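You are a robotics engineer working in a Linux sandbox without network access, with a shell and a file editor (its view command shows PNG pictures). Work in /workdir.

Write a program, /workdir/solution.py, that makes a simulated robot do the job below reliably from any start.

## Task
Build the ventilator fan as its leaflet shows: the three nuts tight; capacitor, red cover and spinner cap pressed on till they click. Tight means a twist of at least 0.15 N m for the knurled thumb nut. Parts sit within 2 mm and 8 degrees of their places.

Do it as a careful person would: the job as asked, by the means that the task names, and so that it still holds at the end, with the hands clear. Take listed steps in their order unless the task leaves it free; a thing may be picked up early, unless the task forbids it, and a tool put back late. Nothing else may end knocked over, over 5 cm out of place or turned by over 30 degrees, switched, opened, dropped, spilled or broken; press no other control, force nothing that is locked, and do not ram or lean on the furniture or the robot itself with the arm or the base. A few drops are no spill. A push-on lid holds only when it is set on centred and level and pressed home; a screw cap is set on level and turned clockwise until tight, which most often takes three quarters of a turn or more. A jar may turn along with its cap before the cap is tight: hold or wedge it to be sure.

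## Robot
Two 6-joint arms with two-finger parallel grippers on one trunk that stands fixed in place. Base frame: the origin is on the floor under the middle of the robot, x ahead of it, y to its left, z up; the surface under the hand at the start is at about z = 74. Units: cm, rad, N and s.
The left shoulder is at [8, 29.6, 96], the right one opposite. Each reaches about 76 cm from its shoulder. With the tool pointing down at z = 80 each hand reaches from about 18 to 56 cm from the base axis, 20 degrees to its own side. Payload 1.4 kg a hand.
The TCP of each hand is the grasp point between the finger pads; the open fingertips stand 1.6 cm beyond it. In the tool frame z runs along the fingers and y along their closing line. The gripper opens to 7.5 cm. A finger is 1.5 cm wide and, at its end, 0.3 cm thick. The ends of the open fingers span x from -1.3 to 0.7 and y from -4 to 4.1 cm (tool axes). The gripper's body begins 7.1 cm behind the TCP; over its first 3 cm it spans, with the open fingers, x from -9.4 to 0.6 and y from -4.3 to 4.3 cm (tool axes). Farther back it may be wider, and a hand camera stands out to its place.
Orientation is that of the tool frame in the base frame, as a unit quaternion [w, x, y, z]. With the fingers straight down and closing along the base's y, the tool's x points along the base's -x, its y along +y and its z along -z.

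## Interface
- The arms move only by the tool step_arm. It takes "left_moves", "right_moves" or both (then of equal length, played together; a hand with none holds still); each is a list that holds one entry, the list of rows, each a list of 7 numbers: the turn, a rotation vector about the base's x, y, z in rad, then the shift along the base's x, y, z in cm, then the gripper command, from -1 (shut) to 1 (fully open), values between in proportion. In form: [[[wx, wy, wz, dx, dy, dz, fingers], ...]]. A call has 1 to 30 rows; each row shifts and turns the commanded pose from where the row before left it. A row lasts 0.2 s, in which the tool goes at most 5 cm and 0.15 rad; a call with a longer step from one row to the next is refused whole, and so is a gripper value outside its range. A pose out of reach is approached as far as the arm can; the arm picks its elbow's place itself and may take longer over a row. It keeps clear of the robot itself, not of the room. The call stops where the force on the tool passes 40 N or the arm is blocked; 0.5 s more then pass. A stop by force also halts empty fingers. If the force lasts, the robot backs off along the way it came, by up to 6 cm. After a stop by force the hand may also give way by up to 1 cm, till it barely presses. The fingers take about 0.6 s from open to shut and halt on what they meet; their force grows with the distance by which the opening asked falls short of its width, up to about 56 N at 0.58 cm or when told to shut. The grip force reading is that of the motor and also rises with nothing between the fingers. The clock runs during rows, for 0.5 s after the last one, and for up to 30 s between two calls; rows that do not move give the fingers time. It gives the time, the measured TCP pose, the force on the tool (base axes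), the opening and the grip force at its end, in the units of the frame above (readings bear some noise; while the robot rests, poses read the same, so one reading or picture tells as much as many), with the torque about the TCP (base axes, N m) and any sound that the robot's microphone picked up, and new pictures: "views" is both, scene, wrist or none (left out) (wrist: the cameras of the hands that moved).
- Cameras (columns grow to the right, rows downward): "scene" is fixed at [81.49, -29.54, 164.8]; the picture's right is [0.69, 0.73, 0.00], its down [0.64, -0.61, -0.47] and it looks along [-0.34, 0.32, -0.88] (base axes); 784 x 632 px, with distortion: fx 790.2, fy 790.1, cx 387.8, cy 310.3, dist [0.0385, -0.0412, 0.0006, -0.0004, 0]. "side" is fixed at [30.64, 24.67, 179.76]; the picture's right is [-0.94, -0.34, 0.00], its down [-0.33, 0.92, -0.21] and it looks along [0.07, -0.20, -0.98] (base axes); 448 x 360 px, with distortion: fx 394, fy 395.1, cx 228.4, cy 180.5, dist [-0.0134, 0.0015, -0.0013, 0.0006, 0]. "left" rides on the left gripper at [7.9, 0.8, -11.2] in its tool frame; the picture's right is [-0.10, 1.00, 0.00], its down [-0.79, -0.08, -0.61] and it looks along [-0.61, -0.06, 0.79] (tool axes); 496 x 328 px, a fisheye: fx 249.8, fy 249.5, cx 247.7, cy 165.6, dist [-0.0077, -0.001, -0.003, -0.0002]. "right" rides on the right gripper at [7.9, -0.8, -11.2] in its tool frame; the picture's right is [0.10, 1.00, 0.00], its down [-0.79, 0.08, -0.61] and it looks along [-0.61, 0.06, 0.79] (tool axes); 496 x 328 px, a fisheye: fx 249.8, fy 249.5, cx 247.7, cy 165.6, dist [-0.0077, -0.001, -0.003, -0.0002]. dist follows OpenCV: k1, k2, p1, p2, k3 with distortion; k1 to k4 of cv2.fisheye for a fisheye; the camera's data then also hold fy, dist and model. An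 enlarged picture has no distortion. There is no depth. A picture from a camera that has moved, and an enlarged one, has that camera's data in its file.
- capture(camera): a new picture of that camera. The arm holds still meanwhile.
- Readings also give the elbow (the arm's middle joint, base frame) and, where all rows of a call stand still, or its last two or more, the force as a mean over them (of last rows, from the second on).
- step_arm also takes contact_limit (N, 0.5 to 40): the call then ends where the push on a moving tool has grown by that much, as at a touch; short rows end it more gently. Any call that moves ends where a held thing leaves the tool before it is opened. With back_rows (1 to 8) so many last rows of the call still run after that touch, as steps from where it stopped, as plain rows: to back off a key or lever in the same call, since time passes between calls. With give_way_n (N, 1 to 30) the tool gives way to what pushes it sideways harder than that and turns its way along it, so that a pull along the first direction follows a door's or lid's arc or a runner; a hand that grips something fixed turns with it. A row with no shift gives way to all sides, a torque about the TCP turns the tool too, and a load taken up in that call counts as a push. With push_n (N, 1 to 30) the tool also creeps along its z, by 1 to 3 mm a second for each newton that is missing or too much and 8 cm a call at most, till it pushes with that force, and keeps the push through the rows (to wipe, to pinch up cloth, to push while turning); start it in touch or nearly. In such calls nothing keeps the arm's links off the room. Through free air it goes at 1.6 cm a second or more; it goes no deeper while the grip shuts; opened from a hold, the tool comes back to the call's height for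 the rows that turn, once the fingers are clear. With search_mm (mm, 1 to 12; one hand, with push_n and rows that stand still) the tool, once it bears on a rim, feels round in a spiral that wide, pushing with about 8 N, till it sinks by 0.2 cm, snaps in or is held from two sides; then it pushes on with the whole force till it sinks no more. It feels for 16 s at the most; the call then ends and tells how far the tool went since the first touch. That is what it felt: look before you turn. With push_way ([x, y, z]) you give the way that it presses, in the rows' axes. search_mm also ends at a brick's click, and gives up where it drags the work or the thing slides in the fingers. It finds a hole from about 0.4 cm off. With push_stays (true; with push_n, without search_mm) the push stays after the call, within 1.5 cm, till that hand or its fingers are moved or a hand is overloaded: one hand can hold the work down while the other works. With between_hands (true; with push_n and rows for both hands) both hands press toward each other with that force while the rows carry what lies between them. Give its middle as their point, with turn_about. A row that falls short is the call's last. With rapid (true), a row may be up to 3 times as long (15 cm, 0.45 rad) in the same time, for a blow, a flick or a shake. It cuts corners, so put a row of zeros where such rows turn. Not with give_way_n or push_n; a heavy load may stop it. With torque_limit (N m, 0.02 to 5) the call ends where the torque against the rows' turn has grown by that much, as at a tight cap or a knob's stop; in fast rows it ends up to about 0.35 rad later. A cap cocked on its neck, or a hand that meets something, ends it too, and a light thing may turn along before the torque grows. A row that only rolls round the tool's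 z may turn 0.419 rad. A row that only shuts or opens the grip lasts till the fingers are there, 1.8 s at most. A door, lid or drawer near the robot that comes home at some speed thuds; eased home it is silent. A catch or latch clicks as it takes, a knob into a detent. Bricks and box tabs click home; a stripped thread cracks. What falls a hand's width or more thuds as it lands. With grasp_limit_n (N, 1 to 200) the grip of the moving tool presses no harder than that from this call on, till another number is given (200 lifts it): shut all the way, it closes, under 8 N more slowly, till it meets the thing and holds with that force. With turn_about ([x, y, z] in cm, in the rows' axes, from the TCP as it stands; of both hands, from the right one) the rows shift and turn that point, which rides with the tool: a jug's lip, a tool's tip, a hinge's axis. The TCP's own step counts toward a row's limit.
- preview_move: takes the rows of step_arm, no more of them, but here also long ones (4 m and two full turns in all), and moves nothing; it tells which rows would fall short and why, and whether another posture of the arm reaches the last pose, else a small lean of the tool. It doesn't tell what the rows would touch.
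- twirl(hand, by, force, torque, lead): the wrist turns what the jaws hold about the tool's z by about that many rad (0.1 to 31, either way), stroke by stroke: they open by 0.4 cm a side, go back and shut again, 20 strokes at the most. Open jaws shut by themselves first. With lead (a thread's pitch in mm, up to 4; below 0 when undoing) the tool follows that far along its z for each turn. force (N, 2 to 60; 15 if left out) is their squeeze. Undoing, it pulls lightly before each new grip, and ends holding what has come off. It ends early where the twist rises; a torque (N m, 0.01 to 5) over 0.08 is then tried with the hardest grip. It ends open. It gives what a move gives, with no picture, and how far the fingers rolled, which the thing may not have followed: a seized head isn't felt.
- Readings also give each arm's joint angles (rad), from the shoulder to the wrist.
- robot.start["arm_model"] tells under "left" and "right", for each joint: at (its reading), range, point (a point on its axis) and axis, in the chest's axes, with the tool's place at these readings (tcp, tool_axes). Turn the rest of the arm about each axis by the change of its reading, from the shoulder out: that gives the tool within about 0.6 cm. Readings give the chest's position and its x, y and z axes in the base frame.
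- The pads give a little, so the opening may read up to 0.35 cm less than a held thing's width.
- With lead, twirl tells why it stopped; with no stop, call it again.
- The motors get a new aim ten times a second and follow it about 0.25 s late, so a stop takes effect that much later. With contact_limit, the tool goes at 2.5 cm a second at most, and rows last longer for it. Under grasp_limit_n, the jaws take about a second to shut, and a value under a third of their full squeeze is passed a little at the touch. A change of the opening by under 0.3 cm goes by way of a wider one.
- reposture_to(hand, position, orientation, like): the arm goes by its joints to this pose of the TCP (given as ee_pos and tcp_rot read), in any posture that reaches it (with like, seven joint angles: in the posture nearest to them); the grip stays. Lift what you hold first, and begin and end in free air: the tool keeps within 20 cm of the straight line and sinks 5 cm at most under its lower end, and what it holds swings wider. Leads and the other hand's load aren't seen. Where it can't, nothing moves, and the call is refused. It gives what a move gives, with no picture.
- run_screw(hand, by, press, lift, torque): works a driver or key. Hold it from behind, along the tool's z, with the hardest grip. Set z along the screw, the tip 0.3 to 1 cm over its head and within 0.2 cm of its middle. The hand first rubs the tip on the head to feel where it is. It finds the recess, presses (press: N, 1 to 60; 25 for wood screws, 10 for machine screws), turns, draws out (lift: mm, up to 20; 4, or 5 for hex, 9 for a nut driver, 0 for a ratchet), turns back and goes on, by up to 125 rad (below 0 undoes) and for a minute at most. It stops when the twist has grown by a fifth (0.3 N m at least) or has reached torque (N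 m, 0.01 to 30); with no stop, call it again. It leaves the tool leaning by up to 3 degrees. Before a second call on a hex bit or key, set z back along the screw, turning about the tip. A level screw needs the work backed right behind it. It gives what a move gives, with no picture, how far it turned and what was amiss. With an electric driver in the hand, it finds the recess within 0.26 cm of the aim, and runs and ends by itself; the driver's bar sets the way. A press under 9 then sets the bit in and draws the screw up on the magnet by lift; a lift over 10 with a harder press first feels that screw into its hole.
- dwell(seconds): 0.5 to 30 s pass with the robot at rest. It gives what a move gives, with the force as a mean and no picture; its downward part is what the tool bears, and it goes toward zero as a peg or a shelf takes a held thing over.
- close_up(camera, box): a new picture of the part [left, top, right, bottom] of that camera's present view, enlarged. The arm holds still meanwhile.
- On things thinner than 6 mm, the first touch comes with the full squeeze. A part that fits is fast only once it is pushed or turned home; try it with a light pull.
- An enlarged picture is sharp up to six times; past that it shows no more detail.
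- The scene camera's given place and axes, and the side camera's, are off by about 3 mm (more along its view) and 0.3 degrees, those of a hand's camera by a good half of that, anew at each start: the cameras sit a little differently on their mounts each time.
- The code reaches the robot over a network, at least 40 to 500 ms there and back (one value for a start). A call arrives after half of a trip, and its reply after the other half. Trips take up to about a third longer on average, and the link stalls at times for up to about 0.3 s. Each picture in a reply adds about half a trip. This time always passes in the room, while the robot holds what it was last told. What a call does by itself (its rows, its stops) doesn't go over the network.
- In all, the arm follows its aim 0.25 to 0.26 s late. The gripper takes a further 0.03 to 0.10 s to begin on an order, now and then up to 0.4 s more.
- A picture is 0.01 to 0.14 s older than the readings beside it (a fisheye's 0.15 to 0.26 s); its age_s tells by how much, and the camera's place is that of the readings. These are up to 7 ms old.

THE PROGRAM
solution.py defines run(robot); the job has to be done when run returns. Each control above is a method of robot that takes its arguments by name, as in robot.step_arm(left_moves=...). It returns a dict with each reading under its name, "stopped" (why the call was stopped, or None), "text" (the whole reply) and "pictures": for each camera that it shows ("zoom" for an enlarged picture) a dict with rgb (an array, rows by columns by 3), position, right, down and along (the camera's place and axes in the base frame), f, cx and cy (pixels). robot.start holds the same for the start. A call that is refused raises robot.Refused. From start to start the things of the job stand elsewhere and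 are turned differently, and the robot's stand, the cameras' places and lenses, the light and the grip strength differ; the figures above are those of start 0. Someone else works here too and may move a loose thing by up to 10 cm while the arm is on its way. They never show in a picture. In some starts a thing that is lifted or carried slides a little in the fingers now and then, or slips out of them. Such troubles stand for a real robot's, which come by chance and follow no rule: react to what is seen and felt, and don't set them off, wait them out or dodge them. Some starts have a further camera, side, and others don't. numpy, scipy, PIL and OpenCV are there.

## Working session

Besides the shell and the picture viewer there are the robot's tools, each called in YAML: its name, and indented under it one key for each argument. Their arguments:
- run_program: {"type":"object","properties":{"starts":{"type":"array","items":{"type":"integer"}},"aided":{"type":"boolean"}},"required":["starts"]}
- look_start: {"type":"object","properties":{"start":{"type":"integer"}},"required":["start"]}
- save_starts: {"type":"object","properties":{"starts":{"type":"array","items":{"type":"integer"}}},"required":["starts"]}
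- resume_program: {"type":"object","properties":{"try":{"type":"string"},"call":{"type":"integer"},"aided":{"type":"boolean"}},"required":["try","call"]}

Start 0 reads:
t: 0.0
left_ee_pos: [31.45, 23.85, 102.25]
left_tcp_rot: [0.002, 0.001, 1.0, -0.004]
left_ft_force: [-0.2, 0.7, -0.3]
left_wrist_torque: [0.01, -0.02, 0.02]
left_gripper_width: 7.49
left_grasp_force: 0.0
left_joint angles: [0.201, 0.133, 0.0, 1.513, 1.491, 1.566, 0.199]
left_elbow: [11.29, 29.11, 122.04]
right_ee_pos: [27.05, -5.2, 99.85]
right_tcp_rot: [0.007, 0.0, 1.0, 0.007]
right_ft_force: [0.0, -0.2, 0.2]
right_wrist_torque: [0.0, -0.06, -0.03]
right_gripper_width: 7.49
right_grasp_force: 0.2
right_joint angles: [0.773, 0.307, 0.0, 1.393, 1.421, 1.571, 0.771]
right_elbow: [13.12, -22.93, 121.03]
chest position: [0.0, -0.01, 96.0]
chest axes: [[1.0, 0.0004, 0.0], [-0.0004, 1.0, 0.0], [0.0, 0.0, 1.0]]
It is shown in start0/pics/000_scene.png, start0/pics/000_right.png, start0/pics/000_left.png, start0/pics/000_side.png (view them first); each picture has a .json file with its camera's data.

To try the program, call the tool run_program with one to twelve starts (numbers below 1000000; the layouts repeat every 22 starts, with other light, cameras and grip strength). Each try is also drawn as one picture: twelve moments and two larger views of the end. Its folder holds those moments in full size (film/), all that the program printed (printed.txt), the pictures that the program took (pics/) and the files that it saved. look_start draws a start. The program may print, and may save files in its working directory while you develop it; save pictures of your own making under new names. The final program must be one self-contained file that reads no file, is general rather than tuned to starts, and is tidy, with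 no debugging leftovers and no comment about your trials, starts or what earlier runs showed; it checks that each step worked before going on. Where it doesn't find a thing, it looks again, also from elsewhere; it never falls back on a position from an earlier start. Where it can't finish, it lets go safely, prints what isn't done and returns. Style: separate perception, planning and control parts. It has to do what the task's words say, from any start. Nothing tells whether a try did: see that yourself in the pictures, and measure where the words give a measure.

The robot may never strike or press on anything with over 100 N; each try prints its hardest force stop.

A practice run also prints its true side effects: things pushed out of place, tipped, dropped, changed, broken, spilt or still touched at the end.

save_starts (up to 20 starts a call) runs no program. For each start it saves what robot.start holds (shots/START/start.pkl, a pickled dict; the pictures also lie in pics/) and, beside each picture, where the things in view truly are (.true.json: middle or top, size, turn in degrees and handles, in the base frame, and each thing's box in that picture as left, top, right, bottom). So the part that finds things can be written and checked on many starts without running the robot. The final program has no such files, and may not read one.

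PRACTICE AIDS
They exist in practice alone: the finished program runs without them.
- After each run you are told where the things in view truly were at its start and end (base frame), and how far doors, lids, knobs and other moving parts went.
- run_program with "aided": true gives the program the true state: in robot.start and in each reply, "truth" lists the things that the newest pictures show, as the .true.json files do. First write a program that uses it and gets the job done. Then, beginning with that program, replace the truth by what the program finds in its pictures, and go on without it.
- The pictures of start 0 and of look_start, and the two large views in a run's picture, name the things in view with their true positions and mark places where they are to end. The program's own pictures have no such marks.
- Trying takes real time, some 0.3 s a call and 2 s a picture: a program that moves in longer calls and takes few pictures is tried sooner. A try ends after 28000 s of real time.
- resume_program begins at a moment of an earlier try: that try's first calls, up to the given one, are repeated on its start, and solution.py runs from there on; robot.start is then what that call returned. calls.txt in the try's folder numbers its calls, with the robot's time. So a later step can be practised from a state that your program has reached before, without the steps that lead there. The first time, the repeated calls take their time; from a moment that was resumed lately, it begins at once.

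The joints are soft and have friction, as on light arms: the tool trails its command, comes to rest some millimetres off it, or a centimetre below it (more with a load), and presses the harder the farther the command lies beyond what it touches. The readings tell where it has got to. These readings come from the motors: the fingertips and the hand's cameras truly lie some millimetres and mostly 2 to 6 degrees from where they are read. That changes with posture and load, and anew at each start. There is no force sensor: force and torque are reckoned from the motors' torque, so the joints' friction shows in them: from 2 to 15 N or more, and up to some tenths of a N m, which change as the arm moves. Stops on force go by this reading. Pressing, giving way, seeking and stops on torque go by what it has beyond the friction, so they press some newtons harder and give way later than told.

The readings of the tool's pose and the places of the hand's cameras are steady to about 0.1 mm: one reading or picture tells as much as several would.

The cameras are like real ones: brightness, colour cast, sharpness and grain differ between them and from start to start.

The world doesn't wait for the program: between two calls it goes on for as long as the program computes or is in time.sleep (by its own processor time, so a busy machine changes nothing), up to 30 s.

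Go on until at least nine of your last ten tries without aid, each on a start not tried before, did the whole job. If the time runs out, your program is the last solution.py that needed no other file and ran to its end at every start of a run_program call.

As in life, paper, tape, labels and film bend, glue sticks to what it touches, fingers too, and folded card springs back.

```bash
cd /workdir; ls -la; ls -laR start0; nproc; free -g; python3 -c "import numpy, scipy, cv2, PIL; print(numpy.__version__, scipy.__version__, cv2.__version__, PIL.__version__)"; python3 --version; pip list 2>/dev/null
```

```text
total 16
drwxr-xr-x  4 agent agent 4096 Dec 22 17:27 .
drwxr-xr-x 22 root  root  4096 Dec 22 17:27 ..
drwxr-xr-x  2 agent agent 4096 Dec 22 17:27 pics
drwxr-xr-x  3 agent agent 4096 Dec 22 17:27 start0
start0:
total 12
drwxr-xr-x 3 agent agent 4096 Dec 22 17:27 .
drwxr-xr-x 4 agent agent 4096 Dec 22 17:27 ..
drwxr-xr-x 2 agent agent 4096 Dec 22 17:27 pics

start0/pics:
total 1364
drwxr-xr-x 2 agent agent   4096 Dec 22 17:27 .
drwxr-xr-x 3 agent agent   4096 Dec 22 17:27 ..
-rw-r--r-- 1 agent agent    274 Jan  1  1970 000_left.json
-rw-r--r-- 1 agent agent 227390 Jan  1  1970 000_left.png
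-rw-r--r-- 1 agent agent    270 Jan  1  1970 000_right.json
-rw-r--r-- 1 agent agent 233160 Jan  1  1970 000_right.png
-rw-r--r-- 1 agent agent    271 Jan  1  1970 000_scene.json
-rw-r--r-- 1 agent agent 654803 Jan  1  1970 000_scene.png
-rw-r--r-- 1 agent agent    276 Jan  1  1970 000_side.json
-rw-r--r-- 1 agent agent 251263 Jan  1  1970 000_side.png
2
               total        used        free      shared  buff/cache   available
Mem:               3           0           3           0           0           3
Swap:              0           0           0
2.3.5 1.16.1 4.12.0 12.3.0
Python 3.13.15
```

View /workdir/start0/pics/000_scene.png

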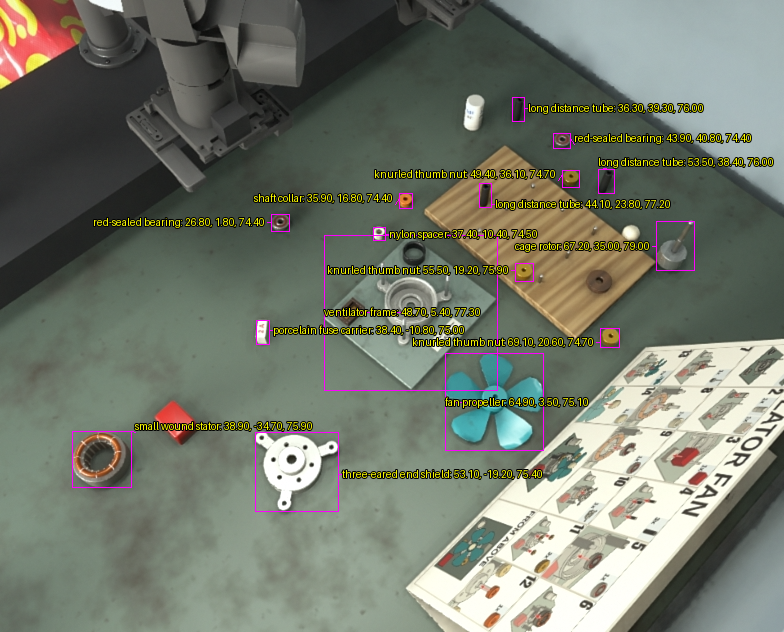

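View /workdir/start0/pics/000_right.png

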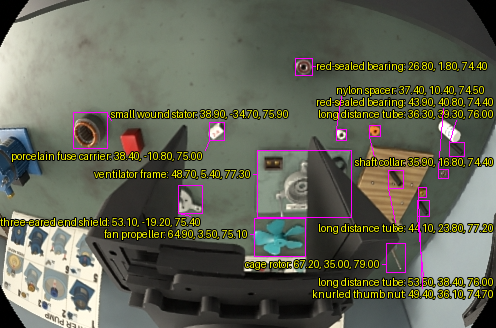

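View /workdir/start0/pics/000_left.png

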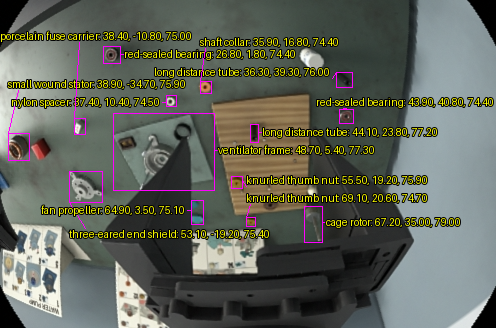

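View /workdir/start0/pics/000_side.png

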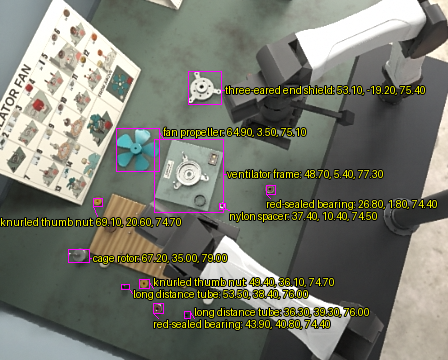

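save_starts:
  starts: [0,1,2,3,4,5,6,7,8,9,10,11,12,13,14,15,16,17,18,19]

```text
shots/0: start.pkl, pics/000_scene.true.json, pics/000_right.true.json, pics/000_left.true.json, pics/000_side.true.json
shots/1: start.pkl, pics/000_scene.true.json, pics/000_right.true.json, pics/000_left.true.json, pics/000_side.true.json
shots/2: start.pkl, pics/000_scene.true.json, pics/000_right.true.json, pics/000_left.true.json, pics/000_side.true.json
shots/3: start.pkl, pics/000_scene.true.json, pics/000_right.true.json, pics/000_left.true.json, pics/000_side.true.json
shots/4: start.pkl, pics/000_scene.true.json, pics/000_right.true.json, pics/000_left.true.json, pics/000_side.true.json
shots/5: start.pkl, pics/000_scene.true.json, pics/000_right.true.json, pics/000_left.true.json, pics/000_side.true.json
shots/6: start.pkl, pics/000_scene.true.json, pics/000_right.true.json, pics/000_left.true.json, pics/000_side.true.json
shots/7: start.pkl, pics/000_scene.true.json, pics/000_right.true.json, pics/000_left.true.json, pics/000_side.true.json
shots/8: start.pkl, pics/000_scene.true.json, pics/000_right.true.json, pics/000_left.true.json, pics/000_side.true.json
shots/9: start.pkl, pics/000_scene.true.json, pics/000_right.true.json, pics/000_left.true.json, pics/000_side.true.json
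shots/10: start.pkl, pics/000_scene.true.json, pics/000_right.true.json, pics/000_left.true.json, pics/000_side.true.json
shots/11: start.pkl, pics/000_scene.true.json, pics/000_right.true.json, pics/000_left.true.json, pics/000_side.true.json
shots/12: start.pkl, pics/000_scene.true.json, pics/000_right.true.json, pics/000_left.true.json, pics/000_side.true.json
shots/13: start.pkl, pics/000_scene.true.json, pics/000_right.true.json, pics/000_left.true.json, pics/000_side.true.json
shots/14: start.pkl, pics/000_scene.true.json, pics/000_right.true.json, pics/000_left.true.json, pics/000_side.true.json
shots/15: start.pkl, pics/000_scene.true.json, pics/000_right.true.json, pics/000_left.true.json, pics/000_side.true.json
shots/16: start.pkl, pics/000_scene.true.json, pics/000_right.true.json, pics/000_left.true.json, pics/000_side.true.json
shots/17: start.pkl, pics/000_scene.true.json, pics/000_right.true.json, pics/000_left.true.json, pics/000_side.true.json
shots/18: start.pkl, pics/000_scene.true.json, pics/000_right.true.json, pics/000_left.true.json, pics/000_side.true.json
shots/19: start.pkl, pics/000_scene.true.json, pics/000_right.true.json, pics/000_left.true.json, pics/000_side.true.json
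```

```bash
cd /workdir; cat start0/pics/*.json; ls -la pics shots shots/0 shots/0/pics
```

```text
{"position": [23.55, 24.69, 113.48], "right": [0.0987, 0.9951, -0.0074], "down": [0.7851, -0.0733, 0.615], "along": [0.6115, -0.0665, -0.7885], "f": 249.8, "cx": 247.7, "cy": 165.6, "fy": 249.5, "dist": [-0.0077, -0.001, -0.003, -0.0002], "model": "fisheye", "age_s": 0.178}{"position": [18.94, -6.11, 110.91], "right": [-0.0981, 0.9951, 0.0107], "down": [0.778, 0.07, 0.6243], "along": [0.6205, 0.0695, -0.7811], "f": 249.8, "cx": 247.7, "cy": 165.6, "fy": 249.5, "dist": [-0.0077, -0.001, -0.003, -0.0002], "model": "fisheye", "age_s": 0.167}{"position": [81.49, -29.54, 164.8], "right": [0.6872, 0.7265, 0.0], "down": [0.6412, -0.6065, -0.47], "along": [-0.3415, 0.323, -0.8827], "f": 790.2, "cx": 387.8, "cy": 310.3, "fy": 790.1, "dist": [0.0385, -0.0412, 0.0006, -0.0004, 0], "model": "radial", "age_s": 0.048}{"position": [30.64, 24.67, 179.76], "right": [-0.9409, -0.3386, 0.0], "down": [-0.3309, 0.9196, -0.2119], "along": [0.0718, -0.1994, -0.9773], "f": 394.0, "cx": 228.4, "cy": 180.5, "fy": 395.1, "dist": [-0.0134, 0.0015, -0.0013, 0.0006, 0], "model": "radial", "age_s": 0.018}pics:
total 8
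drwxr-xr-x 2 agent agent 4096 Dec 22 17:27 .
drwxr-xr-x 5 agent agent 4096 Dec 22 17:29 ..

shots:
total 88
drwxr-xr-x 22 agent agent 4096 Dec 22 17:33 .
drwxr-xr-x  5 agent agent 4096 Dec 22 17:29 ..
drwxr-xr-x  3 agent agent 4096 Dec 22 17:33 0
drwxr-xr-x  3 agent agent 4096 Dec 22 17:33 1
drwxr-xr-x  3 agent agent 4096 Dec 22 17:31 10
drwxr-xr-x  3 agent agent 4096 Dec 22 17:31 11
drwxr-xr-x  3 agent agent 4096 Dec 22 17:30 12
drwxr-xr-x  3 agent agent 4096 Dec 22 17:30 13
drwxr-xr-x  3 agent agent 4096 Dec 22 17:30 14
drwxr-xr-x  3 agent agent 4096 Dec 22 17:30 15
drwxr-xr-x  3 agent agent 4096 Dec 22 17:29 16
drwxr-xr-x  3 agent agent 4096 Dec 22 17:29 17
drwxr-xr-x  3 agent agent 4096 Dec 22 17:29 18
drwxr-xr-x  3 agent agent 4096 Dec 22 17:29 19
drwxr-xr-x  3 agent agent 4096 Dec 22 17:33 2
drwxr-xr-x  3 agent agent 4096 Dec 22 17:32 3
drwxr-xr-x  3 agent agent 4096 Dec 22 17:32 4
drwxr-xr-x  3 agent agent 4096 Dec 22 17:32 5
drwxr-xr-x  3 agent agent 4096 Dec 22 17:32 6
drwxr-xr-x  3 agent agent 4096 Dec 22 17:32 7
drwxr-xr-x  3 agent agent 4096 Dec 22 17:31 8
drwxr-xr-x  3 agent agent 4096 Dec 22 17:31 9

shots/0:
total 2896
drwxr-xr-x  3 agent agent    4096 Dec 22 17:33 .
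drwxr-xr-x 22 agent agent    4096 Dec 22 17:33 ..
drwxr-xr-x  2 agent agent    4096 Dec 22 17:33 pics
-rw-r--r--  1 agent agent 2951919 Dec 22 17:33 start.pkl

shots/0/pics:
total 1324
drwxr-xr-x 2 agent agent   4096 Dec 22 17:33 .
drwxr-xr-x 3 agent agent   4096 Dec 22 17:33 ..
-rw-r--r-- 1 agent agent    274 Jan  1  1970 000_left.json
-rw-r--r-- 1 agent agent 205828 Jan  1  1970 000_left.png
-rw-r--r-- 1 agent agent   2642 Jan  1  1970 000_left.true.json
-rw-r--r-- 1 agent agent    270 Jan  1  1970 000_right.json
-rw-r--r-- 1 agent agent 213769 Jan  1  1970 000_right.png
-rw-r--r-- 1 agent agent   2652 Jan  1  1970 000_right.true.json
-rw-r--r-- 1 agent agent    271 Jan  1  1970 000_scene.json
-rw-r--r-- 1 agent agent 648133 Jan  1  1970 000_scene.png
-rw-r--r-- 1 agent agent   2711 Jan  1  1970 000_scene.true.json
-rw-r--r-- 1 agent agent    276 Jan  1  1970 000_side.json
-rw-r--r-- 1 agent agent 235930 Jan  1  1970 000_side.png
-rw-r--r-- 1 agent agent   2564 Jan  1  1970 000_side.true.json
```

```bash
cd /workdir; cat shots/0/pics/000_scene.true.json; echo; python3 -c "
import pickle, pprint
s=pickle.load(open('shots/0/start.pkl','rb'))
for k,v in s.items():
    if k=='pictures':
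        for c,p in v.items():
            print(c,{a:(b if a!='rgb' else b.shape) for a,b in p.items()})
    else:
        print(k, ':', v)
"
cat > solution.py <<'EOF'
import numpy as np
def run(robot):
    s = robot.start
    for box in ([400,330,784,632],[560,330,784,510],[500,420,724,600],[400,480,600,632],[310,220,510,400],[410,130,700,350]):
        r = robot.close_up(camera="scene", box=box)
        print(r["text"])
    for box in ([0,0,160,210],[0,90,110,200],[30,0,150,110],[140,130,240,220]):
        r = robot.close_up(camera="side", box=box)
        print(r["text"])
EOF
```

```text
{"time_s": 0.0, "things": [{"name": "ventilator frame", "centre": [48.7, 5.4, 77.3], "size": [17.0, 15.0, 6.6], "yaw": -85.0, "tilt": 0, "foot_top_z": [74.0, 80.6], "box": [324, 235, 497, 390]}, {"name": "long distance tube", "centre": [44.1, 23.8, 77.2], "size": [1.2, 1.2, 4.0], "yaw": 116.0, "tilt": 0, "foot_top_z": [75.2, 79.2], "box": [479, 183, 491, 207]}, {"name": "long distance tube", "centre": [36.3, 39.3, 76.0], "size": [1.2, 1.2, 4.0], "yaw": 39.0, "tilt": 0, "foot_top_z": [74.0, 78.0], "box": [512, 97, 524, 121]}, {"name": "long distance tube", "centre": [53.5, 38.4, 76.0], "size": [1.2, 1.2, 4.0], "yaw": -97.0, "tilt": 0, "foot_top_z": [74.0, 78.0], "box": [598, 169, 614, 193]}, {"name": "red-sealed bearing", "centre": [26.8, 1.8, 74.4], "size": [2.4, 2.4, 0.8], "yaw": -151.0, "tilt": 0, "foot_top_z": [74.0, 74.8], "box": [271, 214, 289, 231]}, {"name": "red-sealed bearing", "centre": [43.9, 40.8, 74.4], "size": [2.4, 2.4, 0.8], "yaw": -86.0, "tilt": 0, "foot_top_z": [74.0, 74.8], "box": [553, 133, 570, 148]}, {"name": "small wound stator", "centre": [38.9, -34.7, 75.9], "size": [6.0, 6.0, 3.8], "yaw": -81.0, "tilt": 0, "foot_top_z": [74.0, 77.8], "box": [72, 431, 131, 487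]}, {"name": "cage rotor", "centre": [67.2, 35.0, 79.0], "size": [3.3, 3.3, 10.0], "yaw": 93.0, "tilt": 0, "foot_top_z": [74.0, 84.0], "box": [656, 221, 694, 270]}, {"name": "nylon spacer", "centre": [37.4, 10.4, 74.5], "size": [1.5, 1.5, 1.0], "yaw": -52.0, "tilt": 0, "foot_top_z": [74.0, 75.0], "box": [373, 227, 385, 240]}, {"name": "three-eared end shield", "centre": [53.1, -19.2, 75.4], "size": [9.8, 8.9, 2.8], "yaw": -81.0, "tilt": 0, "foot_top_z": [74.0, 76.7], "box": [255, 432, 338, 511]}, {"name": "shaft collar", "centre": [35.9, 16.8, 74.4], "size": [1.8, 1.8, 0.9], "yaw": -13.0, "tilt": 0, "foot_top_z": [74.0, 74.9], "box": [399, 193, 412, 208]}, {"name": "fan propeller", "centre": [64.9, 3.5, 75.1], "size": [11.8, 12.2, 2.2], "yaw": -87.0, "tilt": 0, "foot_top_z": [74.0, 76.2], "box": [445, 353, 543, 450]}, {"name": "porcelain fuse carrier", "centre": [38.4, -10.8, 75.0], "size": [2.4, 1.2, 2.0], "yaw": 134.0, "tilt": 0, "foot_top_z": [74.0, 76.0], "box": [256, 320, 269, 344]}, {"name": "knurled thumb nut", "centre": [55.5, 19.2, 75.9], "size": [2.2, 2.2, 1.4], "yaw": -164.0, "tilt": 0, "foot_top_z": [75.2, 76.6], "box": [515, 263, 533, 281]}, {"name": "knurled thumb nut", "centre": [49.4, 36.1, 74.7], "size": [2.2, 2.2, 1.4], "yaw": -12.0, "tilt": 0, "foot_top_z": [74.0, 75.4], "box": [562, 170, 579, 187]}, {"name": "knurled thumb nut", "centre": [69.1, 20.6, 74.7], "size": [2.2, 2.2, 1.4], "yaw": 33.0, "tilt": 0, "foot_top_z": [74.0, 75.4], "box": [600, 328, 619, 347]}]}
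stopped : None
text : t: 0.0
left_ee_pos: [31.45, 23.85, 102.25]
left_tcp_rot: [0.002, 0.001, 1.0, -0.004]
left_ft_force: [-0.2, 0.7, -0.3]
left_wrist_torque: [0.01, -0.02, 0.02]
left_gripper_width: 7.49
left_grasp_force: 0.0
left_joint angles: [0.201, 0.133, 0.0, 1.513, 1.491, 1.566, 0.199]
left_elbow: [11.29, 29.11, 122.04]
right_ee_pos: [27.05, -5.2, 99.85]
right_tcp_rot: [0.007, 0.0, 1.0, 0.007]
right_ft_force: [0.0, -0.2, 0.2]
right_wrist_torque: [0.0, -0.06, -0.03]
right_gripper_width: 7.49
right_grasp_force: 0.2
right_joint angles: [0.773, 0.307, 0.0, 1.393, 1.421, 1.571, 0.771]
right_elbow: [13.12, -22.93, 121.03]
chest position: [0.0, -0.01, 96.0]
chest axes: [[1.0, 0.0004, 0.0], [-0.0004, 1.0, 0.0], [0.0, 0.0, 1.0]]
t : 0.0
left_ee_pos : [31.45, 23.85, 102.25]
left_tcp_rot : [0.002, 0.001, 1.0, -0.004]
left_ft_force : [-0.2, 0.7, -0.3]
left_wrist_torque : [0.01, -0.02, 0.02]
left_gripper_width : 7.49
left_grasp_force : 0.0
left_joint angles : [0.201, 0.133, 0.0, 1.513, 1.491, 1.566, 0.199]
left_elbow : [11.29, 29.11, 122.04]
right_ee_pos : [27.05, -5.2, 99.85]
right_tcp_rot : [0.007, 0.0, 1.0, 0.007]
right_ft_force : [0.0, -0.2, 0.2]
right_wrist_torque : [0.0, -0.06, -0.03]
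right_gripper_width : 7.49
right_grasp_force : 0.2
right_joint angles : [0.773, 0.307, 0.0, 1.393, 1.421, 1.571, 0.771]
right_elbow : [13.12, -22.93, 121.03]
chest position : [0.0, -0.01, 96.0]
chest axes : [[1.0, 0.0004, 0.0], [-0.0004, 1.0, 0.0], [0.0, 0.0, 1.0]]
scene {'position': array([ 81.49, -29.54, 164.8 ]), 'right': array([0.6872, 0.7265, 0.    ]), 'down': array([ 0.6412, -0.6065, -0.47  ]), 'along': array([-0.3415,  0.323 , -0.8827]), 'f': 790.2, 'cx': 387.8, 'cy': 310.3, 'fy': 790.1, 'dist': array([ 0.0385, -0.0412,  0.0006, -0.0004,  0.    ]), 'model': 'radial', 'age_s': 0.048, 'rgb': (632, 784, 3)}
right {'position': array([ 18.94,  -6.11, 110.91]), 'right': array([-0.0981,  0.9951,  0.0107]), 'down': array([0.778 , 0.07  , 0.6243]), 'along': array([ 0.6205,  0.0695, -0.7811]), 'f': 249.8, 'cx': 247.7, 'cy': 165.6, 'fy': 249.5, 'dist': array([-0.0077, -0.001 , -0.003 , -0.0002]), 'model': 'fisheye', 'age_s': 0.167, 'rgb': (328, 496, 3)}
left {'position': array([ 23.55,  24.69, 113.48]), 'right': array([ 0.0987,  0.9951, -0.0074]), 'down': array([ 0.7851, -0.0733,  0.615 ]), 'along': array([ 0.6115, -0.0665, -0.7885]), 'f': 249.8, 'cx': 247.7, 'cy': 165.6, 'fy': 249.5, 'dist': array([-0.0077, -0.001 , -0.003 , -0.0002]), 'model': 'fisheye', 'age_s': 0.178, 'rgb': (328, 496, 3)}
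side {'position': array([ 30.64,  24.67, 179.76]), 'right': array([-0.9409, -0.3386,  0.    ]), 'down': array([-0.3309,  0.9196, -0.2119]), 'along': array([ 0.0718, -0.1994, -0.9773]), 'f': 394.0, 'cx': 228.4, 'cy': 180.5, 'fy': 395.1, 'dist': array([-0.0134,  0.0015, -0.0013,  0.0006,  0.    ]), 'model': 'radial', 'age_s': 0.018, 'rgb': (360, 448, 3)}
arm_model : {'left': {'at': [0.20089, 0.13282, 0.0, 1.51407, 1.49069, 1.56521, 0.19932], 'range': [[-2.58309, 3.01942], [-1.53589, 2.05949], [0.0, 0.0], [0.03491, 3.05433], [-1.53589, 1.53589], [0.03491, 3.10669], [-2.05949, 2.05949]], 'point': [[6.0, 30.0, -4.09], [7.96, 29.6, 0.0], [7.96, 29.6, 0.0], [11.38, 28.9, 26.17], [35.77, 23.94, 30.29], [39.67, 23.14, 22.91], [35.81, 23.91, 19.36]], 'axis': [[0.0, 0.0, -1.0], [0.1995, 0.9799, 0.0], [0.0, 0.0, 0.0], [0.1995, 0.9799, 0.0], [0.1995, 0.9799, 0.0], [0.9799, -0.1995, 0.0042], [-0.003, 0.0063, 1.0]], 'slides': [False, False, False, False, False, False, False], 'tcp': [31.45, 23.83, 6.25], 'tool_axes': [[-1.0, 0.0015, -0.003], [0.0015, 1.0, -0.0063], [0.003, -0.0063, -1.0]]}, 'right': {'at': [0.77248, 0.3077, 0.0, 1.39347, 1.42105, 1.57097, 0.77213], 'range': [[-2.58309, 3.01942], [-1.53589, 2.05949], [0.0, 0.0], [0.03491, 3.05433], [-1.53589, 1.53589], [0.03491, 3.10669], [-2.05949, 2.05949]], 'point': [[6.0, -30.0, -4.09], [7.43, -28.6, 0.0], [7.43, -28.6, 0.0], [13.16, -23.02, 25.16], [31.11, -5.52, 27.92], [34.04, -2.67, 20.6], [31.26, -5.38, 17.0]], 'axis': [[0.0, 0.0, 1.0], [-0.698, 0.7161, 0.0], [0.0, 0.0, 0.0], [-0.698, 0.7161, 0.0], [-0.698, 0.7161, 0.0], [-0.716, -0.6978, -0.0193], [0.0139, 0.0133, -0.9998]], 'slides': [False, False, False, False, False, False, False], 'tcp': [27.05, -5.2, 3.84], 'tool_axes': [[-0.9999, -0.0003, -0.0139], [-0.0005, 0.9999, 0.0133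], [0.0139, 0.0133, -0.9998]]}}
```

run_program:
  starts: [0]

```text
start 0: the program ran to its end; ended at 3 s after 10 calls; force stops 0; side effects: none; picture: runs/002_start0/film.png
truly, at the start (base frame, cm): ventilator frame middle [48.7, 5.4, 77.3], turned -85.0 degrees; long distance tube middle [44.1, 23.8, 77.2], turned 116.0 degrees; long distance tube middle [36.3, 39.3, 76.0], turned 39.0 degrees; long distance tube middle [53.5, 38.4, 76.0], turned -97.0 degrees; red-sealed bearing middle [26.8, 1.8, 74.4], turned -151.0 degrees; red-sealed bearing middle [43.9, 40.8, 74.4], turned -86.0 degrees; small wound stator middle [38.9, -34.7, 75.9], turned -81.0 degrees; cage rotor middle [67.2, 35.0, 79.0], turned 93.0 degrees; nylon spacer middle [37.4, 10.4, 74.5], turned -52.0 degrees; three-eared end shield middle [53.1, -19.2, 75.4], turned -81.0 degrees; shaft collar middle [35.9, 16.8, 74.4], turned -13.0 degrees; fan propeller middle [64.9, 3.5, 75.1], turned -87.0 degrees; porcelain fuse carrier middle [38.4, -10.8, 75.0], turned 134.0 degrees; knurled thumb nut middle [55.5, 19.2, 75.9], turned -164.0 degrees; knurled thumb nut middle [49.4, 36.1, 74.7], turned -12.0 degrees; knurled thumb nut middle [69.1, 20.6, 74.7], turned 33.0 degrees
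truly, at the end (base frame, cm): ventilator frame middle [48.7, 5.4, 77.3], turned -85.0 degrees; long distance tube middle [44.1, 23.8, 77.2], turned 116.0 degrees; long distance tube middle [36.3, 39.3, 76.0], turned 39.0 degrees; long distance tube middle [53.5, 38.4, 76.0], turned -97.0 degrees; red-sealed bearing middle [26.8, 1.8, 74.4], turned -151.0 degrees; red-sealed bearing middle [43.9, 40.8, 74.4], turned -86.0 degrees; small wound stator middle [38.9, -34.7, 75.9], turned -81.0 degrees; cage rotor middle [67.2, 35.0, 79.0], turned 93.0 degrees; nylon spacer middle [37.4, 10.4, 74.5], turned -52.0 degrees; three-eared end shield middle [53.1, -19.2, 75.4], turned -81.0 degrees; shaft collar middle [35.9, 16.8, 74.4], turned -13.0 degrees; fan propeller middle [64.9, 3.5, 75.1], turned -87.0 degrees; porcelain fuse carrier middle [38.4, -10.8, 75.0], turned 134.0 degrees; knurled thumb nut middle [55.5, 19.2, 75.9], turned -164.0 degrees; knurled thumb nut middle [49.4, 36.1, 74.7], turned -12.0 degrees; knurled thumb nut middle [69.1, 20.6, 74.7], turned 33.0 degrees
2.06 times; it has an f, cx and cy of its own
3.53 times; it has an f, cx and cy of its own
3.52 times; it has an f, cx and cy of its own
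3.93 times; it has an f, cx and cy of its own
3.54 times; it has an f, cx and cy of its own
2.72 times; it has an f, cx and cy of its own
1.70 times; it has an f, cx and cy of its own
3.25 times; it has an f, cx and cy of its own
3.25 times; it has an f, cx and cy of its own
3.99 times; it has an f, cx and cy of its own
```

```bash
cd /workdir; ls -R runs/002_start0; cat runs/002_start0/calls.txt; cat runs/002_start0/pics/001*.json
```

```text
runs/002_start0:
calls.txt
film
film.png
pics
printed.txt
solution.py

runs/002_start0/film:
00_0s.png
01_0s.png
02_0s.png
03_0s.png
04_0s.png
05_0s.png
06_3s.png
07_3s.png
08_3s.png
09_3s.png
10_3s.png
11_3s.png

runs/002_start0/pics:
000_left.json
000_left.png
000_right.json
000_right.png
000_scene.json
000_scene.png
000_side.json
000_side.png
001_zoom.json
001_zoom.png
002_zoom.json
002_zoom.png
003_zoom.json
003_zoom.png
004_zoom.json
004_zoom.png
005_zoom.json
005_zoom.png
006_zoom.json
006_zoom.png
007_zoom.json
007_zoom.png
008_zoom.json
008_zoom.png
009_zoom.json
009_zoom.png
010_zoom.json
010_zoom.png
1 0.1 s close_up
2 0.4 s close_up
3 0.8 s close_up
4 1.1 s close_up
5 1.4 s close_up
6 1.7 s close_up
7 2.0 s close_up
8 2.3 s close_up
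9 2.6 s close_up
10 2.9 s close_up
{"position": [81.49, -29.54, 164.8], "right": [0.6872, 0.7265, 0.0], "down": [0.6412, -0.6065, -0.47], "along": [-0.3415, 0.323, -0.8827], "f": 1623.9, "cx": -25.2, "cy": -25.2, "age_s": 0.044}
```

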